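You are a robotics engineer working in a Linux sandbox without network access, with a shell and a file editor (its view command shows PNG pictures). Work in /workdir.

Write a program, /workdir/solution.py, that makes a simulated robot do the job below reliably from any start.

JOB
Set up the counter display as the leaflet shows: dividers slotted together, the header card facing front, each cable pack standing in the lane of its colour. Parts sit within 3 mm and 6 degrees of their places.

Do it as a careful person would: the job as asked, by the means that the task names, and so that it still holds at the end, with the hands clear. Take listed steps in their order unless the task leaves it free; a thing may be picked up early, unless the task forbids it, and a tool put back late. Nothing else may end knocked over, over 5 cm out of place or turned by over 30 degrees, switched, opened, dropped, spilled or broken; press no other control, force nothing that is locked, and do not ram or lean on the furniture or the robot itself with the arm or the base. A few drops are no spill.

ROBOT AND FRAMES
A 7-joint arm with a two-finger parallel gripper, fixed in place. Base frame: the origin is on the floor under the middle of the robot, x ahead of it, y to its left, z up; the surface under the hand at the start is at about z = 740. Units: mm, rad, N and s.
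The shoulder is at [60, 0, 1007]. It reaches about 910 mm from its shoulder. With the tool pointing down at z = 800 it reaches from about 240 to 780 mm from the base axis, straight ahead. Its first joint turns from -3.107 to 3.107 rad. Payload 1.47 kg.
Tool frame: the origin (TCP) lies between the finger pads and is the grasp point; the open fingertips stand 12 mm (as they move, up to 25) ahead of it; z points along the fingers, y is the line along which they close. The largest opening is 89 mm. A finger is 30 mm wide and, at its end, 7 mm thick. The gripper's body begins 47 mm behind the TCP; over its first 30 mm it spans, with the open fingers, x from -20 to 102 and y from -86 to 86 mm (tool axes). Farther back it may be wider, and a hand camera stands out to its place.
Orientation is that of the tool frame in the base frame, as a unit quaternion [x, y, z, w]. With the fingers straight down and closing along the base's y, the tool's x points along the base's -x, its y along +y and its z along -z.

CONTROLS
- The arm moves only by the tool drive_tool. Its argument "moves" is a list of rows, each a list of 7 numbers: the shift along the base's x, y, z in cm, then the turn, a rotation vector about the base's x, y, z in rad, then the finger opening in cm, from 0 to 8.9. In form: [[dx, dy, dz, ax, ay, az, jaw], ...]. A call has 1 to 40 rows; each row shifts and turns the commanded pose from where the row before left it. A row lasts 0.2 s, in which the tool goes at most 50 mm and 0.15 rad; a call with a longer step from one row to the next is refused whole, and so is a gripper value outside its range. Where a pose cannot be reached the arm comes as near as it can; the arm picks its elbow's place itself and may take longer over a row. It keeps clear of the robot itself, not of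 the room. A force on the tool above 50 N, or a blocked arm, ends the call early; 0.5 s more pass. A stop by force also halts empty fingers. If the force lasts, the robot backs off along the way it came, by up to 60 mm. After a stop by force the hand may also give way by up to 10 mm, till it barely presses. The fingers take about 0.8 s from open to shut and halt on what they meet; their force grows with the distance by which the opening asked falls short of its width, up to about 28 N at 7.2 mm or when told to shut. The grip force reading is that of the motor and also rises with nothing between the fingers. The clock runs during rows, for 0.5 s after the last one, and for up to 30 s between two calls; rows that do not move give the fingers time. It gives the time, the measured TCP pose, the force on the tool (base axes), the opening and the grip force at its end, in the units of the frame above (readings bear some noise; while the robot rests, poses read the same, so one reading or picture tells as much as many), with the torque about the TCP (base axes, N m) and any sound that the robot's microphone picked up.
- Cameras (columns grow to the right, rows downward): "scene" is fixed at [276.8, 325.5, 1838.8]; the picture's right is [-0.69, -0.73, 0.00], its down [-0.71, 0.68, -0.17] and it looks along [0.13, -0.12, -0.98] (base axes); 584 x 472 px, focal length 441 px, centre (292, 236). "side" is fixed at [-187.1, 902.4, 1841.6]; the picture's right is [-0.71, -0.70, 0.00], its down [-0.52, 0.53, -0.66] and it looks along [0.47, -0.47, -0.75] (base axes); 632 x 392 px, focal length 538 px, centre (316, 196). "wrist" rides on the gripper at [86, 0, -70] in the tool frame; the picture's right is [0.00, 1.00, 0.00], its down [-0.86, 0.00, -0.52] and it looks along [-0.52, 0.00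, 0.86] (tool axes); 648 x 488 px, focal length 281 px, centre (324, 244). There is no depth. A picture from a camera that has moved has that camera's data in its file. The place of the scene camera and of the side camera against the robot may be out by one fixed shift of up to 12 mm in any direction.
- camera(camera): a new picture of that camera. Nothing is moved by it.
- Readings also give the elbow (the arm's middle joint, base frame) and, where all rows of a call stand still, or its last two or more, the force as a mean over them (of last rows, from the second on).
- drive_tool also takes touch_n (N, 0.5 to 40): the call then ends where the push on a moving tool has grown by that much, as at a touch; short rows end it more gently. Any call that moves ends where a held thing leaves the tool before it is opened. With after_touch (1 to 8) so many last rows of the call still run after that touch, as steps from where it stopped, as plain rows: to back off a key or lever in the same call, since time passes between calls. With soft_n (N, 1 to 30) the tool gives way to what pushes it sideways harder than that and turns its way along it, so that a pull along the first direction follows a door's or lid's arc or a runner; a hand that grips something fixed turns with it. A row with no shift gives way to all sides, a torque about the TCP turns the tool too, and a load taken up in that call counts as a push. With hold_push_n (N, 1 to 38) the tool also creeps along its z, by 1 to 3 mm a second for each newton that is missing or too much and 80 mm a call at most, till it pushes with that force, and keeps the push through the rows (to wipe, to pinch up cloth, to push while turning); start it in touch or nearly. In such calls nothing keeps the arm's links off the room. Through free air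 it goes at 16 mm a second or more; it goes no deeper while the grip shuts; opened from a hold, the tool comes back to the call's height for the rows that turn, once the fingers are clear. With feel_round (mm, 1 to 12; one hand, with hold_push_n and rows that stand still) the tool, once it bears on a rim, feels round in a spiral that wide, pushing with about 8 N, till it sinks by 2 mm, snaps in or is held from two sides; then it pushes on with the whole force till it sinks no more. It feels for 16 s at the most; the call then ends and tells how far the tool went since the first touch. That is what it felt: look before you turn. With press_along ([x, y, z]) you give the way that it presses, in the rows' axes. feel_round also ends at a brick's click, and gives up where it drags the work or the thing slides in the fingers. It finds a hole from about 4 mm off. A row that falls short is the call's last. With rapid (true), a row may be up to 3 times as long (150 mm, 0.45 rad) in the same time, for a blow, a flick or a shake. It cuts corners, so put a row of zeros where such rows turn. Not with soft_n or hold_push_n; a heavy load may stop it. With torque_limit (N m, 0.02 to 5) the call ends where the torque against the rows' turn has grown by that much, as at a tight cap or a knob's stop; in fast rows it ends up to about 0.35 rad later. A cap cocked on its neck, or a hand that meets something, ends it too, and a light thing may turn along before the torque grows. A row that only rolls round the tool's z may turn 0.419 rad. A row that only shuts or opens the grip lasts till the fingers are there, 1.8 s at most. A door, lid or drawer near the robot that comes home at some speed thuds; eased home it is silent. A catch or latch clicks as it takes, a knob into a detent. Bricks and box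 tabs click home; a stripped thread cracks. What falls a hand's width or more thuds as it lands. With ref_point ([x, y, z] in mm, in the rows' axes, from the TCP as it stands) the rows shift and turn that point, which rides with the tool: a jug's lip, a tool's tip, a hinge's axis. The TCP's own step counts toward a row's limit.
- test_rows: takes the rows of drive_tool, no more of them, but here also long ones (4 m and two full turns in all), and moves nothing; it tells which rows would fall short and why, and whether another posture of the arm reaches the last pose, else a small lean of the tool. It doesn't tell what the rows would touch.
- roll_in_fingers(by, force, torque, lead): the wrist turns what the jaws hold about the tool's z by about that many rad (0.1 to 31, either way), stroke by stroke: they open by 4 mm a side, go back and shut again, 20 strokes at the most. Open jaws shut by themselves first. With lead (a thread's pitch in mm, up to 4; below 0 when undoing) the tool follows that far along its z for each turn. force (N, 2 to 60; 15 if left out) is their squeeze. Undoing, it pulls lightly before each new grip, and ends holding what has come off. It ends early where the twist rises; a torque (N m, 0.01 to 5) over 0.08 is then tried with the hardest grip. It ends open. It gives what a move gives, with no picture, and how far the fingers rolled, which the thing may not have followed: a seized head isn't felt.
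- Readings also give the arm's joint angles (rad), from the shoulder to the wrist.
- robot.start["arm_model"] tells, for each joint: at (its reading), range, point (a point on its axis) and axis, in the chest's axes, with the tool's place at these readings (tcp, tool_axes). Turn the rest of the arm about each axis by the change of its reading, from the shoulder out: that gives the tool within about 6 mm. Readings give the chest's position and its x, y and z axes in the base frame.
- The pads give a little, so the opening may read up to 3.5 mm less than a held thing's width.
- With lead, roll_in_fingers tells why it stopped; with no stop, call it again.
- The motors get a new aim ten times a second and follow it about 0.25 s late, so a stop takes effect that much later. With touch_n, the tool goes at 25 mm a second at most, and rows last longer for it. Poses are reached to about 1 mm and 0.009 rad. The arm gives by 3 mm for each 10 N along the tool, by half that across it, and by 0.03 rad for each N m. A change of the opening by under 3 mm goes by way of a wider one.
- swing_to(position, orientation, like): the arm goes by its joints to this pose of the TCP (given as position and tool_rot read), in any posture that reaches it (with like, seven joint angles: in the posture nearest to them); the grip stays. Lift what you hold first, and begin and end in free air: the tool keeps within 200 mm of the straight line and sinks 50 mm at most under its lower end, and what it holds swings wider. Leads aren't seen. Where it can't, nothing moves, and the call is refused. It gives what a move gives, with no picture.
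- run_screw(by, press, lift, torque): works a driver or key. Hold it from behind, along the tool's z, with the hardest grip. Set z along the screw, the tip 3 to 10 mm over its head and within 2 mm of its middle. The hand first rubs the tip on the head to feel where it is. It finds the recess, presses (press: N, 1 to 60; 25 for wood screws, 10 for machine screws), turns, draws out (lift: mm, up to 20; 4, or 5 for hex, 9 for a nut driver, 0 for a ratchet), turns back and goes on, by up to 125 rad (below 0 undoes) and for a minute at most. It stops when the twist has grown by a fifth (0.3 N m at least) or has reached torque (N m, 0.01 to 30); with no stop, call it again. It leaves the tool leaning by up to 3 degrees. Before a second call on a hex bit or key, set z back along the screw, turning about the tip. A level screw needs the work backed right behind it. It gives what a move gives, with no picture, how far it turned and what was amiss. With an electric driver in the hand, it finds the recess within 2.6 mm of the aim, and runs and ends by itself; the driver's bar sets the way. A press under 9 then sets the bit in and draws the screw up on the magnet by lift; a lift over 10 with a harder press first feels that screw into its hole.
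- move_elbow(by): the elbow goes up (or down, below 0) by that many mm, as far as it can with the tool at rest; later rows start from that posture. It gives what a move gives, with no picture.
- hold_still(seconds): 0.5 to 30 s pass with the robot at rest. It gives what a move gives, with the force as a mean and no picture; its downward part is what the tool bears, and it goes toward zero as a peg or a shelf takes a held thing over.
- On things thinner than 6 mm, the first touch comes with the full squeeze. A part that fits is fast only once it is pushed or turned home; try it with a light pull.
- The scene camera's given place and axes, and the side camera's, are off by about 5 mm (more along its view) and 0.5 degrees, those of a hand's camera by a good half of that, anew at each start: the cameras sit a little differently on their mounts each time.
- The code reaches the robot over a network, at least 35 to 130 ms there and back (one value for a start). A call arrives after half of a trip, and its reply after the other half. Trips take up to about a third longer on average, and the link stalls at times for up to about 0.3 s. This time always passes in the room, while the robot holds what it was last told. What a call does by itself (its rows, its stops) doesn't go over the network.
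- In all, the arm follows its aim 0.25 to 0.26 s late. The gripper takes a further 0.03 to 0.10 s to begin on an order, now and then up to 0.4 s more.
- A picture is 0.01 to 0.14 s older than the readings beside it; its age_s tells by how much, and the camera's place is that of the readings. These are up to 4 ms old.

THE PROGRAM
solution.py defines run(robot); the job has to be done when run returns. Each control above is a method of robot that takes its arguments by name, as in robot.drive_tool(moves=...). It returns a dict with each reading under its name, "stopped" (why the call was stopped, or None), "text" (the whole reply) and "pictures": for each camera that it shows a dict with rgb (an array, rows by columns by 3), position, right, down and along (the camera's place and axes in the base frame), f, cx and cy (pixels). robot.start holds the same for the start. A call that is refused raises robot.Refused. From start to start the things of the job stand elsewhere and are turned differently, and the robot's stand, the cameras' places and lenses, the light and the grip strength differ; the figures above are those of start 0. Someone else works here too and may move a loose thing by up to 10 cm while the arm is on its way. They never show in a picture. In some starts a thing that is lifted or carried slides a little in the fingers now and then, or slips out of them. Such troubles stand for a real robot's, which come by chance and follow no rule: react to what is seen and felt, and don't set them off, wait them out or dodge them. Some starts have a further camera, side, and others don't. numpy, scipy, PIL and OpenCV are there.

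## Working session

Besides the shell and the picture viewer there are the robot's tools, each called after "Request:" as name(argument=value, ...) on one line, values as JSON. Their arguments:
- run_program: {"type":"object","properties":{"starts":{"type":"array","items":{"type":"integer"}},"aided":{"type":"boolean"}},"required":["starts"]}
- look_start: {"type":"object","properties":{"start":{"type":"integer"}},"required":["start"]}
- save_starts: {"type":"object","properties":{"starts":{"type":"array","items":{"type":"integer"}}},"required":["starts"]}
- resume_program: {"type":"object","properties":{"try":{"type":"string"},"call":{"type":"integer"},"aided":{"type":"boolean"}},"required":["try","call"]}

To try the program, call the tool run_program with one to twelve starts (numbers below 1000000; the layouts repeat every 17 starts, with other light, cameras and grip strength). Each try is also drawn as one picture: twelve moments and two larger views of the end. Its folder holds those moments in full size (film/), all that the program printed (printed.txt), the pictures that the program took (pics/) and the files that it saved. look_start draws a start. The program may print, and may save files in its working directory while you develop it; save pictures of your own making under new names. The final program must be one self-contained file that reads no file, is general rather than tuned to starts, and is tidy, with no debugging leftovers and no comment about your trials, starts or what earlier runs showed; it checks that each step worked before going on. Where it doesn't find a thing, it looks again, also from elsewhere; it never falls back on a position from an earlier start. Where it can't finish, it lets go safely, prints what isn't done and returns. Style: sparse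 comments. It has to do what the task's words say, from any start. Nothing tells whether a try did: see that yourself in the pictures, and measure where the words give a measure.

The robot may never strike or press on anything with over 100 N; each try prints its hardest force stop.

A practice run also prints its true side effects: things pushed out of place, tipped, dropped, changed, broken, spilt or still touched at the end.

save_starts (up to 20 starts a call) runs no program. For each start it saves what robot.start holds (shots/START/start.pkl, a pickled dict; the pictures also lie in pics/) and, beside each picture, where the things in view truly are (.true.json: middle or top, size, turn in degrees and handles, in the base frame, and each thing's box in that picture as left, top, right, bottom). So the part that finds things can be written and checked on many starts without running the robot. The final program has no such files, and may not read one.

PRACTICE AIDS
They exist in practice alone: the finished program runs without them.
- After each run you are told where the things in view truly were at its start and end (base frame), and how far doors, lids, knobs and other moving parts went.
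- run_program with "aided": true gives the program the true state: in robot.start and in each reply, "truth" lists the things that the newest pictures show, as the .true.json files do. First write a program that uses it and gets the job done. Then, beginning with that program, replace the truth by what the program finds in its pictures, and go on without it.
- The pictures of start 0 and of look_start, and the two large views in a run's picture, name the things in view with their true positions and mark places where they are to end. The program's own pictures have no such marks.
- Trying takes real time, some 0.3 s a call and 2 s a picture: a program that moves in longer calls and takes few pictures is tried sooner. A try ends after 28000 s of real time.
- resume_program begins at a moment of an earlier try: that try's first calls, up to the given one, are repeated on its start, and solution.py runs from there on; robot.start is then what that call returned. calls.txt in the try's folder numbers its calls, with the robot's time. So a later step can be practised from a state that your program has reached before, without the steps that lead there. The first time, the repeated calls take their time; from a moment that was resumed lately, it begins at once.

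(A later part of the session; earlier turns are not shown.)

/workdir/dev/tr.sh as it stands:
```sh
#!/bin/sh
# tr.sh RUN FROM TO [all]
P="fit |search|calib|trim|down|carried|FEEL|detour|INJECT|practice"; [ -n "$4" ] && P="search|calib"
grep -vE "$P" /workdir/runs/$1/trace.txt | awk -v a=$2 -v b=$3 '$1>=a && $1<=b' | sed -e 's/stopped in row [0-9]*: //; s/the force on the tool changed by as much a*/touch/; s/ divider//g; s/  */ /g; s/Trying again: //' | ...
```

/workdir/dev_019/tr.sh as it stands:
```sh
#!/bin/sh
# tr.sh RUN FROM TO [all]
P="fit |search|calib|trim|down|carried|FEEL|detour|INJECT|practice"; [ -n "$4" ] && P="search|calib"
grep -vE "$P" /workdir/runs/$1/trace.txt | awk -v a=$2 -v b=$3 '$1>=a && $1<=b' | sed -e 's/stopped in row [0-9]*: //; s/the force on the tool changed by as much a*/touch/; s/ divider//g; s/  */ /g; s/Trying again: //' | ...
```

Request:
run_program(starts=[140,141,142,143,144,145,146,147,148,149,150,151], aided=true)

```text
start 140: the program ran to its end; ended at 941 s after 546 calls; force stops 0; side effects: none; picture: runs/022_start140/film.png
truly, at the start (base frame, mm): display stand middle [308.0, 522.0, 769.0], turned -151.0 degrees; long divider middle [127.0, 735.0, 770.0], turned -45.0 degrees; short divider middle [50.0, 742.0, 770.0], turned -45.0 degrees; short divider middle [134.0, 658.0, 770.0], turned -45.0 degrees; short divider middle [163.0, 771.0, 770.0], turned -45.0 degrees; header card middle [586.0, 374.0, 831.0], turned -45.0 degrees; red cable pack middle [425.0, 342.0, 791.0], turned 52.0 degrees; red cable pack middle [431.0, 168.0, 791.0], turned -47.0 degrees; yellow cable pack middle [369.0, 294.0, 791.0], turned -4.0 degrees; yellow cable pack middle [581.0, 162.0, 791.0], turned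 -12.0 degrees; blue cable pack middle [489.0, 80.0, 791.0], turned 103.0 degrees; blue cable pack middle [454.0, 432.0, 791.0], turned 170.0 degrees; orange cable pack middle [550.0, 287.0, 791.0], turned -57.0 degrees; orange cable pack middle [301.0, 231.0, 791.0], turned -41.0 degrees
truly, at the end (base frame, mm): display stand middle [309.0, 521.0, 769.0], turned -151.0 degrees; long divider middle [306.0, 525.0, 770.0], turned -151.0 degrees; short divider middle [307.0, 525.0, 770.0], turned -61.0 degrees; short divider middle [359.0, 554.0, 770.0], turned -61.0 degrees; short divider middle [254.0, 496.0, 770.0], turned -61.0 degrees; header card middle [330.0, 483.0, 831.0], turned -151.0 degrees; red cable pack middle [397.0, 548.0, 795.0], turned 29.0 degrees; red cable pack middle [375.0, 588.0, 795.0], turned 29.0 degrees; yellow cable pack middle [324.0, 558.0, 795.0], turned -151.0 degrees; yellow cable pack middle [344.0, 521.0, 795.0], turned -151.0 degrees; blue cable pack middle [270.0, 531.0, 795.0], turned -151.0 degrees; blue cable pack middle [291.0, 491.0, 795.0], turned 29.0 degrees; orange cable pack middle [239.0, 461.0, 795.0], turned 29.0 degrees; orange cable pack middle [218.0, 500.0, 795.0], turned 29.0 degrees; leaflet middle [490.0, 823.0, 873.0], turned -54.0 degrees
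Trying again: the stand is not where it was.
The display is set up.

start 141: the program ran to its end; ended at 984 s after 544 calls; force stops 0; side effects: none; picture: runs/022_start141/film.png
truly, at the start (base frame, mm): display stand middle [343.0, 486.0, 769.0], turned 58.0 degrees; long divider middle [127.0, 735.0, 770.0], turned -45.0 degrees; short divider middle [50.0, 742.0, 770.0], turned -45.0 degrees; short divider middle [134.0, 658.0, 770.0], turned -45.0 degrees; short divider middle [163.0, 771.0, 770.0], turned -45.0 degrees; header card middle [586.0, 374.0, 831.0], turned -45.0 degrees; red cable pack middle [471.0, 298.0, 791.0], turned -25.0 degrees; red cable pack middle [389.0, 196.0, 791.0], turned -29.0 degrees; yellow cable pack middle [370.0, 310.0, 791.0], turned -71.0 degrees; yellow cable pack middle [611.0, 204.0, 791.0], turned -61.0 degrees; blue cable pack middle [548.0, 142.0, 791.0], turned 153.0 degrees; blue cable pack middle [431.0, 401.0, 791.0], turned -66.0 degrees; orange cable pack middle [561.0, 286.0, 791.0], turned -19.0 degrees; orange cable pack middle [262.0, 281.0, 791.0], turned -46.0 degrees
truly, at the end (base frame, mm): display stand middle [342.0, 489.0, 769.0], turned 58.0 degrees; long divider middle [346.0, 487.0, 770.0], turned -122.0 degrees; short divider middle [346.0, 487.0, 770.0], turned 148.0 degrees; short divider middle [314.0, 436.0, 770.0], turned 148.0 degrees; short divider middle [377.0, 538.0, 770.0], turned 148.0 degrees; header card middle [305.0, 512.0, 831.0], turned 58.0 degrees; red cable pack middle [316.0, 400.0, 795.0], turned 58.0 degrees; red cable pack middle [278.0, 423.0, 795.0], turned 58.0 degrees; yellow cable pack middle [312.0, 474.0, 795.0], turned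 58.0 degrees; yellow cable pack middle [348.0, 450.0, 795.0], turned -122.0 degrees; blue cable pack middle [341.0, 524.0, 795.0], turned -122.0 degrees; blue cable pack middle [380.0, 502.0, 795.0], turned 58.0 degrees; orange cable pack middle [374.0, 576.0, 795.0], turned 58.0 degrees; orange cable pack middle [412.0, 552.0, 795.0], turned 58.0 degrees
Trying again: the stand is not where it was.
The display is set up.

start 142: the program ran to its end; ended at 1299 s after 710 calls; force stops 0; side effects: none; picture: runs/022_start142/film.png
truly, at the start (base frame, mm): display stand middle [314.0, 501.0, 769.0], turned -27.0 degrees; long divider middle [163.0, 771.0, 770.0], turned -45.0 degrees; short divider middle [85.0, 778.0, 770.0], turned -45.0 degrees; short divider middle [170.0, 693.0, 770.0], turned -45.0 degrees; short divider middle [198.0, 806.0, 770.0], turned -45.0 degrees; header card middle [622.0, 409.0, 831.0], turned -45.0 degrees; red cable pack middle [431.0, 346.0, 791.0], turned -55.0 degrees; red cable pack middle [510.0, 278.0, 791.0], turned -29.0 degrees; yellow cable pack middle [293.0, 339.0, 791.0], turned -39.0 degrees; yellow cable pack middle [583.0, 239.0, 791.0], turned -38.0 degrees; blue cable pack middle [575.0, 148.0, 791.0], turned -133.0 degrees; blue cable pack middle [525.0, 415.0, 791.0], turned -72.0 degrees; orange cable pack middle [595.0, 308.0, 791.0], turned -40.0 degrees; orange cable pack middle [422.0, 251.0, 791.0], turned -26.0 degrees
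truly, at the end (base frame, mm): display stand middle [317.0, 501.0, 769.0], turned -27.0 degrees; long divider middle [315.0, 497.0, 770.0], turned -27.0 degrees; short divider middle [369.0, 470.0, 770.0], turned -117.0 degrees; short divider middle [315.0, 497.0, 770.0], turned -117.0 degrees; short divider middle [262.0, 525.0, 770.0], turned -117.0 degrees; header card middle [337.0, 541.0, 831.0], turned -27.0 degrees; red cable pack middle [224.0, 519.0, 795.0], turned 153.0 degrees; red cable pack middle [245.0, 559.0, 795.0], turned -27.0 degrees; yellow cable pack middle [299.0, 529.0, 795.0], turned -28.0 degrees; yellow cable pack middle [280.0, 492.0, 795.0], turned -27.0 degrees; blue cable pack middle [332.0, 466.0, 795.0], turned -27.0 degrees; blue cable pack middle [353.0, 503.0, 795.0], turned -28.0 degrees; orange cable pack middle [387.0, 436.0, 795.0], turned -27.0 degrees; orange cable pack middle [406.0, 478.0, 795.0], turned -27.0 degrees
Trying again: the stand is not where it was.
Trying again: the stand was not found again.
The display is set up.

start 143: the program ran to its end; ended at 865 s after 473 calls; force stops 0; side effects: none; picture: runs/022_start143/film.png
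truly, at the start (base frame, mm): display stand middle [452.0, 158.0, 769.0], turned -65.0 degrees; long divider middle [510.0, 430.0, 770.0], turned -90.0 degrees; short divider middle [460.0, 490.0, 770.0], turned -90.0 degrees; short divider middle [460.0, 370.0, 770.0], turned -90.0 degrees; short divider middle [560.0, 430.0, 770.0], turned -90.0 degrees; header card middle [579.0, -150.0, 831.0], turned -90.0 degrees; red cable pack middle [520.0, -164.0, 791.0], turned -105.0 degrees; red cable pack middle [318.0, -162.0, 791.0], turned -97.0 degrees; yellow cable pack middle [379.0, -75.0, 791.0], turned -11.0 degrees; yellow cable pack middle [530.0, -304.0, 791.0], turned -76.0 degrees; blue cable pack middle [304.0, -289.0, 791.0], turned 36.0 degrees; blue cable pack middle [516.0, -67.0, 791.0], turned -80.0 degrees; orange cable pack middle [430.0, -197.0, 791.0], turned -39.0 degrees; orange cable pack middle [289.0, -80.0, 791.0], turned -85.0 degrees
truly, at the end (base frame, mm): display stand middle [454.0, 158.0, 769.0], turned -65.0 degrees; long divider middle [450.0, 156.0, 770.0], turned 115.0 degrees; short divider middle [449.0, 156.0, 770.0], turned -155.0 degrees; short divider middle [476.0, 102.0, 770.0], turned -155.0 degrees; short divider middle [424.0, 210.0, 770.0], turned -155.0 degrees; header card middle [493.0, 177.0, 831.0], turned -65.0 degrees; red cable pack middle [432.0, 246.0, 795.0], turned 115.0 degrees; red cable pack middle [391.0, 228.0, 795.0], turned 115.0 degrees; yellow cable pack middle [458.0, 192.0, 795.0], turned 117.0 degrees; yellow cable pack middle [418.0, 173.0, 795.0], turned -64.0 degrees; blue cable pack middle [443.0, 119.0, 795.0], turned 116.0 degrees; blue cable pack middle [483.0, 138.0, 795.0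], turned -64.0 degrees; orange cable pack middle [508.0, 86.0, 795.0], turned -64.0 degrees; orange cable pack middle [469.0, 66.0, 795.0], turned 115.0 degrees; leaflet middle [799.0, 280.0, 873.0], turned -76.0 degrees
The display is set up.

start 144: the program ran to its end; ended at 983 s after 561 calls; force stops 0; side effects: none; picture: runs/022_start144/film.png
truly, at the start (base frame, mm): display stand middle [412.0, 135.0, 769.0], turned 168.0 degrees; long divider middle [510.0, 430.0, 770.0], turned -90.0 degrees; short divider middle [460.0, 490.0, 770.0], turned -90.0 degrees; short divider middle [460.0, 370.0, 770.0], turned -90.0 degrees; short divider middle [560.0, 430.0, 770.0], turned -90.0 degrees; header card middle [579.0, -150.0, 831.0], turned -90.0 degrees; red cable pack middle [394.0, -106.0, 791.0], turned -63.0 degrees; red cable pack middle [334.0, -184.0, 791.0], turned -118.0 degrees; yellow cable pack middle [325.0, 14.0, 791.0], turned -71.0 degrees; yellow cable pack middle [452.0, -226.0, 791.0], turned -58.0 degrees; blue cable pack middle [396.0, -311.0, 791.0], turned 76.0 degrees; blue cable pack middle [432.0, -30.0, 791.0], turned -128.0 degrees; orange cable pack middle [506.0, -104.0, 791.0], turned -85.0 degrees; orange cable pack middle [298.0, -52.0, 791.0], turned 171.0 degrees
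truly, at the end (base frame, mm): display stand middle [412.0, 135.0, 769.0], turned 168.0 degrees; long divider middle [413.0, 140.0, 770.0], turned 168.0 degrees; short divider middle [471.0, 127.0, 770.0], turned -101.0 degrees; short divider middle [413.0, 139.0, 770.0], turned -102.0 degrees; short divider middle [354.0, 151.0, 770.0], turned -102.0 degrees; header card middle [403.0, 91.0, 831.0], turned 168.0 degrees; red cable pack middle [497.0, 99.0, 795.0], turned 168.0 degrees; red cable pack middle [506.0, 142.0, 795.0], turned -12.0 degrees; yellow cable pack middle [447.0, 155.0, 795.0], turned -11.0 degrees; yellow cable pack middle [437.0, 111.0, 795.0], turned 168.0 degrees; blue cable pack middle [387.0, 166.0, 795.0], turned -12.0 degrees; blue cable pack middle [379.0, 124.0, 795.0], turned 168.0 degrees; orange cable pack middle [319.0, 135.0, 795.0], turned 168.0 degrees; orange cable pack middle [327.0, 178.0, 795.0], turned -12.0 degrees; leaflet middle [766.0, 279.0, 873.0], turned -92.0 degrees
Trying again: the stand is not where it was.
The display is set up.

start 145: the program ran to its end; ended at 943 s after 534 calls; force stops 0; side effects: none; picture: runs/022_start145/film.png
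truly, at the start (base frame, mm): display stand middle [503.0, 93.0, 769.0], turned -46.0 degrees; long divider middle [510.0, 380.0, 770.0], turned -90.0 degrees; short divider middle [460.0, 440.0, 770.0], turned -90.0 degrees; short divider middle [460.0, 320.0, 770.0], turned -90.0 degrees; short divider middle [560.0, 380.0, 770.0], turned -90.0 degrees; header card middle [579.0, -200.0, 831.0], turned -90.0 degrees; red cable pack middle [485.0, -165.0, 791.0], turned 7.0 degrees; red cable pack middle [380.0, -159.0, 791.0], turned -80.0 degrees; yellow cable pack middle [418.0, -79.0, 791.0], turned -57.0 degrees; yellow cable pack middle [526.0, -345.0, 791.0], turned -77.0 degrees; blue cable pack middle [282.0, -230.0, 791.0], turned 100.0 degrees; blue cable pack middle [519.0, -79.0, 791.0], turned 125.0 degrees; orange cable pack middle [515.0, -263.0, 791.0], turned -91.0 degrees; orange cable pack middle [304.0, -108.0, 791.0], turned -70.0 degrees
truly, at the end (base frame, mm): display stand middle [503.0, 94.0, 769.0], turned -46.0 degrees; long divider middle [500.0, 91.0, 770.0], turned 134.0 degrees; short divider middle [458.0, 135.0, 770.0], turned -136.0 degrees; short divider middle [542.0, 48.0, 770.0], turned -137.0 degrees; short divider middle [500.0, 92.0, 770.0], turned -136.0 degrees; header card middle [535.0, 125.0, 831.0], turned -46.0 degrees; red cable pack middle [454.0, 171.0, 795.0], turned 134.0 degrees; red cable pack middle [423.0, 141.0, 795.0], turned -46.0 degrees; yellow cable pack middle [464.0, 98.0, 795.0], turned -46.0 degrees; yellow cable pack middle [496.0, 128.0, 795.0], turned -45.0 degrees; blue cable pack middle [538.0, 85.0, 795.0], turned 134.0 degrees; blue cable pack middle [505.0, 55.0, 795.0], turned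 134.0 degrees; orange cable pack middle [579.0, 43.0, 795.0], turned -46.0 degrees; orange cable pack middle [547.0, 11.0, 795.0], turned 134.0 degrees; leaflet middle [811.0, 217.0, 873.0], turned -71.0 degrees
Trying again: the stand is not where it was.
The display is set up.

start 146: the program ran to its end; ended at 1028 s after 573 calls; force stops 0; side effects: none; picture: runs/022_start146/film.png
truly, at the start (base frame, mm): display stand middle [310.0, 370.0, 769.0], turned -145.0 degrees; long divider middle [127.0, 665.0, 770.0], turned -45.0 degrees; short divider middle [50.0, 672.0, 770.0], turned -45.0 degrees; short divider middle [134.0, 587.0, 770.0], turned -45.0 degrees; short divider middle [163.0, 700.0, 770.0], turned -45.0 degrees; header card middle [586.0, 303.0, 831.0], turned -45.0 degrees; red cable pack middle [500.0, 279.0, 791.0], turned -43.0 degrees; red cable pack middle [420.0, 73.0, 791.0], turned -73.0 degrees; yellow cable pack middle [355.0, 227.0, 791.0], turned -74.0 degrees; yellow cable pack middle [575.0, 111.0, 791.0], turned -54.0 degrees; blue cable pack middle [542.0, 31.0, 791.0], turned -139.0 degrees; blue cable pack middle [410.0, 284.0, 791.0], turned -28.0 degrees; orange cable pack middle [550.0, 196.0, 791.0], turned -96.0 degrees; orange cable pack middle [437.0, 191.0, 791.0], turned -38.0 degrees
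truly, at the end (base frame, mm): display stand middle [310.0, 368.0, 769.0], turned -145.0 degrees; long divider middle [308.0, 371.0, 770.0], turned -145.0 degrees; short divider middle [356.0, 406.0, 770.0], turned -55.0 degrees; short divider middle [307.0, 371.0, 770.0], turned -54.0 degrees; short divider middle [259.0, 337.0, 770.0], turned -54.0 degrees; header card middle [335.0, 331.0, 831.0], turned -145.0 degrees; red cable pack middle [395.0, 405.0, 795.0], turned -145.0 degrees; red cable pack middle [369.0, 441.0, 795.0], turned 35.0 degrees; yellow cable pack middle [320.0, 406.0, 795.0], turned -145.0 degrees; yellow cable pack middle [345.0, 370.0, 795.0], turned -144.0 degrees; blue cable pack middle [296.0, 334.0, 795.0], turned -144.0 degrees; blue cable pack middle [270.0, 371.0, 795.0], turned -145.0 degrees; orange cable pack middle [247.0, 301.0, 795.0], turned -144.0 degrees; orange cable pack middle [222.0, 336.0, 795.0], turned -144.0 degrees; leaflet middle [411.0, 706.0, 873.0], turned -57.0 degrees
Trying again: the part slipped out.
Trying again: the part slipped out.
The display is set up.

start 147: the program ran to its end; ended at 1138 s after 649 calls; force stops 0; side effects: none; picture: runs/022_start147/film.png
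truly, at the start (base frame, mm): display stand middle [542.0, 288.0, 769.0], turned -118.0 degrees; long divider middle [610.0, 580.0, 770.0], turned -90.0 degrees; short divider middle [560.0, 640.0, 770.0], turned -90.0 degrees; short divider middle [560.0, 520.0, 770.0], turned -90.0 degrees; short divider middle [660.0, 580.0, 770.0], turned -90.0 degrees; header card middle [679.0, 0.0, 831.0], turned -90.0 degrees; red cable pack middle [554.0, 36.0, 791.0], turned -101.0 degrees; red cable pack middle [483.0, -54.0, 791.0], turned -83.0 degrees; yellow cable pack middle [472.0, 103.0, 791.0], turned -77.0 degrees; yellow cable pack middle [554.0, -108.0, 791.0], turned -96.0 degrees; blue cable pack middle [456.0, -122.0, 791.0], turned -73.0 degrees; blue cable pack middle [558.0, 99.0, 791.0], turned 6.0 degrees; orange cable pack middle [620.0, 39.0, 791.0], turned -85.0 degrees; orange cable pack middle [497.0, 21.0, 791.0], turned -76.0 degrees
truly, at the end (base frame, mm): display stand middle [543.0, 288.0, 769.0], turned -118.0 degrees; long divider middle [540.0, 290.0, 770.0], turned -118.0 degrees; short divider middle [540.0, 289.0, 770.0], turned 152.0 degrees; short divider middle [512.0, 237.0, 770.0], turned 152.0 degrees; short divider middle [568.0, 343.0, 770.0], turned 152.0 degrees; header card middle [583.0, 266.0, 831.0], turned -118.0 degrees; red cable pack middle [562.0, 380.0, 795.0], turned 65.0 degrees; red cable pack middle [601.0, 360.0, 795.0], turned -119.0 degrees; yellow cable pack middle [535.0, 327.0, 795.0], turned 62.0 degrees; yellow cable pack middle [573.0, 306.0, 795.0], turned 62.0 degrees; blue cable pack middle [504.0, 274.0, 795.0], turned -119.0 degrees; blue cable pack middle [545.0, 253.0, 795.0], turned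 -118.0 degrees; orange cable pack middle [516.0, 200.0, 795.0], turned 62.0 degrees; orange cable pack middle [479.0, 222.0, 795.0], turned 62.0 degrees; leaflet middle [923.0, 373.0, 873.0], turned -90.0 degrees
Trying again: the stand is not where it was.
Trying again: the part slipped out.
The display is set up.

start 148: the program ran to its end; ended at 1569 s after 879 calls; force stops 0; side effects: none; picture: runs/022_start148/film.png
truly, at the start (base frame, mm): display stand middle [219.0, 534.0, 769.0], turned -143.0 degrees; long divider middle [127.0, 735.0, 770.0], turned -45.0 degrees; short divider middle [50.0, 742.0, 770.0], turned -45.0 degrees; short divider middle [134.0, 658.0, 770.0], turned -45.0 degrees; short divider middle [163.0, 771.0, 770.0], turned -45.0 degrees; header card middle [586.0, 374.0, 831.0], turned -45.0 degrees; red cable pack middle [330.0, 272.0, 791.0], turned -24.0 degrees; red cable pack middle [432.0, 275.0, 791.0], turned -40.0 degrees; yellow cable pack middle [353.0, 424.0, 791.0], turned -23.0 degrees; yellow cable pack middle [546.0, 118.0, 791.0], turned -47.0 degrees; blue cable pack middle [455.0, 119.0, 791.0], turned -31.0 degrees; blue cable pack middle [417.0, 357.0, 791.0], turned -28.0 degrees; orange cable pack middle [539.0, 254.0, 791.0], turned -18.0 degrees; orange cable pack middle [365.0, 194.0, 791.0], turned -50.0 degrees
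truly, at the end (base frame, mm): display stand middle [221.0, 536.0, 769.0], turned -143.0 degrees; long divider middle [219.0, 539.0, 770.0], turned -143.0 degrees; short divider middle [219.0, 539.0, 770.0], turned -53.0 degrees; short divider middle [267.0, 575.0, 770.0], turned -53.0 degrees; short divider middle [170.0, 503.0, 770.0], turned -53.0 degrees; header card middle [248.0, 501.0, 831.0], turned -143.0 degrees; red cable pack middle [303.0, 575.0, 795.0], turned -143.0 degrees; red cable pack middle [277.0, 611.0, 795.0], turned 36.0 degrees; yellow cable pack middle [229.0, 575.0, 795.0], turned 37.0 degrees; yellow cable pack middle [256.0, 540.0, 795.0], turned -144.0 degrees; blue cable pack middle [182.0, 538.0, 795.0], turned 37.0 degrees; blue cable pack middle [208.0, 504.0, 795.0], turned -143.0 degrees; orange cable pack middle [161.0, 467.0, 795.0], turned -144.0 degrees; orange cable pack middle [134.0, 503.0, 795.0], turned -143.0 degrees; leaflet middle [425.0, 791.0, 873.0], turned -32.0 degrees
Trying again: the part slipped out.
Trying again: the part slipped out.
Trying again: the stand is not where it was.
Trying again: the part slipped out.
Trying again: the part slipped out.
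The display is set up.

start 149: the program ran to its end; ended at 1038 s after 581 calls; force stops 0; side effects: none; picture: runs/022_start149/film.png
truly, at the start (base frame, mm): display stand middle [432.0, 202.0, 769.0], turned 68.0 degrees; long divider middle [510.0, 480.0, 770.0], turned -90.0 degrees; short divider middle [460.0, 540.0, 770.0], turned -90.0 degrees; short divider middle [460.0, 420.0, 770.0], turned -90.0 degrees; short divider middle [560.0, 480.0, 770.0], turned -90.0 degrees; header card middle [579.0, -100.0, 831.0], turned -90.0 degrees; red cable pack middle [433.0, -97.0, 791.0], turned -110.0 degrees; red cable pack middle [344.0, -124.0, 791.0], turned -97.0 degrees; yellow cable pack middle [385.0, 1.0, 791.0], turned -89.0 degrees; yellow cable pack middle [504.0, -265.0, 791.0], turned -59.0 degrees; blue cable pack middle [327.0, -224.0, 791.0], turned -50.0 degrees; blue cable pack middle [445.0, 10.0, 791.0], turned 21.0 degrees; orange cable pack middle [518.0, -126.0, 791.0], turned -95.0 degrees; orange cable pack middle [290.0, -53.0, 791.0], turned -75.0 degrees
truly, at the end (base frame, mm): display stand middle [433.0, 205.0, 769.0], turned 68.0 degrees; long divider middle [437.0, 204.0, 770.0], turned -111.0 degrees; short divider middle [415.0, 147.0, 770.0], turned 159.0 degrees; short divider middle [437.0, 204.0, 770.0], turned 158.0 degrees; short divider middle [459.0, 259.0, 770.0], turned 158.0 degrees; header card middle [392.0, 221.0, 831.0], turned 69.0 degrees; red cable pack middle [384.0, 128.0, 795.0], turned -111.0 degrees; red cable pack middle [425.0, 112.0, 795.0], turned -112.0 degrees; yellow cable pack middle [446.0, 168.0, 795.0], turned -112.0 degrees; yellow cable pack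 middle [406.0, 183.0, 795.0], turned 68.0 degrees; blue cable pack middle [427.0, 240.0, 795.0], turned 68.0 degrees; blue cable pack middle [469.0, 222.0, 795.0], turned 69.0 degrees; orange cable pack middle [449.0, 295.0, 795.0], turned -111.0 degrees; orange cable pack middle [491.0, 279.0, 795.0], turned -111.0 degrees; leaflet middle [790.0, 353.0, 873.0], turned -100.0 degrees
Trying again: the stand is not where it was.
Trying again: the part slipped out.
The display is set up.

start 150: the program ran to its end; ended at 1134 s after 661 calls; force stops 1, the hardest at 54 N; side effects: none; picture: runs/022_start150/film.png
truly, at the start (base frame, mm): display stand middle [485.0, 250.0, 769.0], turned -87.0 degrees; long divider middle [510.0, 530.0, 770.0], turned -90.0 degrees; short divider middle [460.0, 590.0, 770.0], turned -90.0 degrees; short divider middle [460.0, 470.0, 770.0], turned -90.0 degrees; short divider middle [560.0, 530.0, 770.0], turned -90.0 degrees; header card middle [579.0, -50.0, 831.0], turned -90.0 degrees; red cable pack middle [527.0, 15.0, 791.0], turned -101.0 degrees; red cable pack middle [380.0, -75.0, 791.0], turned -75.0 degrees; yellow cable pack middle [335.0, 42.0, 791.0], turned -121.0 degrees; yellow cable pack middle [404.0, -187.0, 791.0], turned -58.0 degrees; blue cable pack middle [293.0, -158.0, 791.0], turned -56.0 degrees; blue cable pack middle [443.0, 67.0, 791.0], turned -161.0 degrees; orange cable pack middle [451.0, -96.0, 791.0], turned -93.0 degrees; orange cable pack middle [316.0, -30.0, 791.0], turned -87.0 degrees
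truly, at the end (base frame, mm): display stand middle [493.0, 288.0, 769.0], turned -78.0 degrees; long divider middle [489.0, 288.0, 770.0], turned -78.0 degrees; short divider middle [501.0, 229.0, 770.0], turned -168.0 degrees; short divider middle [489.0, 287.0, 770.0], turned -168.0 degrees; short divider middle [477.0, 347.0, 770.0], turned -168.0 degrees; header card middle [537.0, 298.0, 831.0], turned -78.0 degrees; red cable pack middle [449.0, 372.0, 795.0], turned 102.0 degrees; red cable pack middle [491.0, 380.0, 795.0], turned -79.0 degrees; yellow cable pack middle [462.0, 313.0, 795.0], turned 102.0 degrees; yellow cable pack middle [506.0, 323.0, 795.0], turned -78.0 degrees; blue cable pack middle [475.0, 254.0, 795.0], turned 102.0 degrees; blue cable pack middle [518.0, 263.0, 795.0], turned -78.0 degrees; orange cable pack middle [488.0, 196.0, 795.0], turned -78.0 degrees; orange cable pack middle [529.0, 203.0, 795.0], turned 102.0 degrees; leaflet middle [780.0, 441.0, 873.0], turned -96.0 degrees
Trying again: the arm did not get there (the force on the tool passed its limit at 54 N (the readings are from after the stop); the commanded pose is now the measured one).
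The display is set up.

start 151: the program ran to its end; ended at 902 s after 507 calls; force stops 0; side effects: none; picture: runs/022_start151/film.png
truly, at the start (base frame, mm): display stand middle [275.0, 475.0, 769.0], turned -75.0 degrees; long divider middle [127.0, 735.0, 770.0], turned -45.0 degrees; short divider middle [49.0, 742.0, 770.0], turned -45.0 degrees; short divider middle [134.0, 658.0, 770.0], turned -45.0 degrees; short divider middle [163.0, 771.0, 770.0], turned -45.0 degrees; header card middle [586.0, 374.0, 831.0], turned -45.0 degrees; red cable pack middle [467.0, 267.0, 791.0], turned -36.0 degrees; red cable pack middle [430.0, 159.0, 791.0], turned -36.0 degrees; yellow cable pack middle [371.0, 299.0, 791.0], turned -39.0 degrees; yellow cable pack middle [554.0, 242.0, 791.0], turned -102.0 degrees; blue cable pack middle [533.0, 85.0, 791.0], turned -62.0 degrees; blue cable pack middle [400.0, 354.0, 791.0], turned -44.0 degrees; orange cable pack middle [507.0, 358.0, 791.0], turned 140.0 degrees; orange cable pack middle [359.0, 190.0, 791.0], turned -49.0 degrees
truly, at the end (base frame, mm): display stand middle [277.0, 478.0, 769.0], turned -75.0 degrees; long divider middle [273.0, 477.0, 770.0], turned -75.0 degrees; short divider middle [273.0, 477.0, 770.0], turned -165.0 degrees; short divider middle [289.0, 419.0, 770.0], turned -165.0 degrees; short divider middle [258.0, 535.0, 770.0], turned -165.0 degrees; header card middle [318.0, 489.0, 831.0], turned -75.0 degrees; red cable pack middle [229.0, 559.0, 795.0], turned -75.0 degrees; red cable pack middle [271.0, 570.0, 795.0], turned -73.0 degrees; yellow cable pack middle [244.0, 501.0, 795.0], turned 105.0 degrees; yellow cable pack middle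 [287.0, 512.0, 795.0], turned -75.0 degrees; blue cable pack middle [304.0, 453.0, 795.0], turned -75.0 degrees; blue cable pack middle [260.0, 442.0, 795.0], turned 105.0 degrees; orange cable pack middle [275.0, 384.0, 795.0], turned -76.0 degrees; orange cable pack middle [319.0, 395.0, 795.0], turned -76.0 degrees; leaflet middle [432.0, 793.0, 873.0], turned -52.0 degrees
The display is set up.
```

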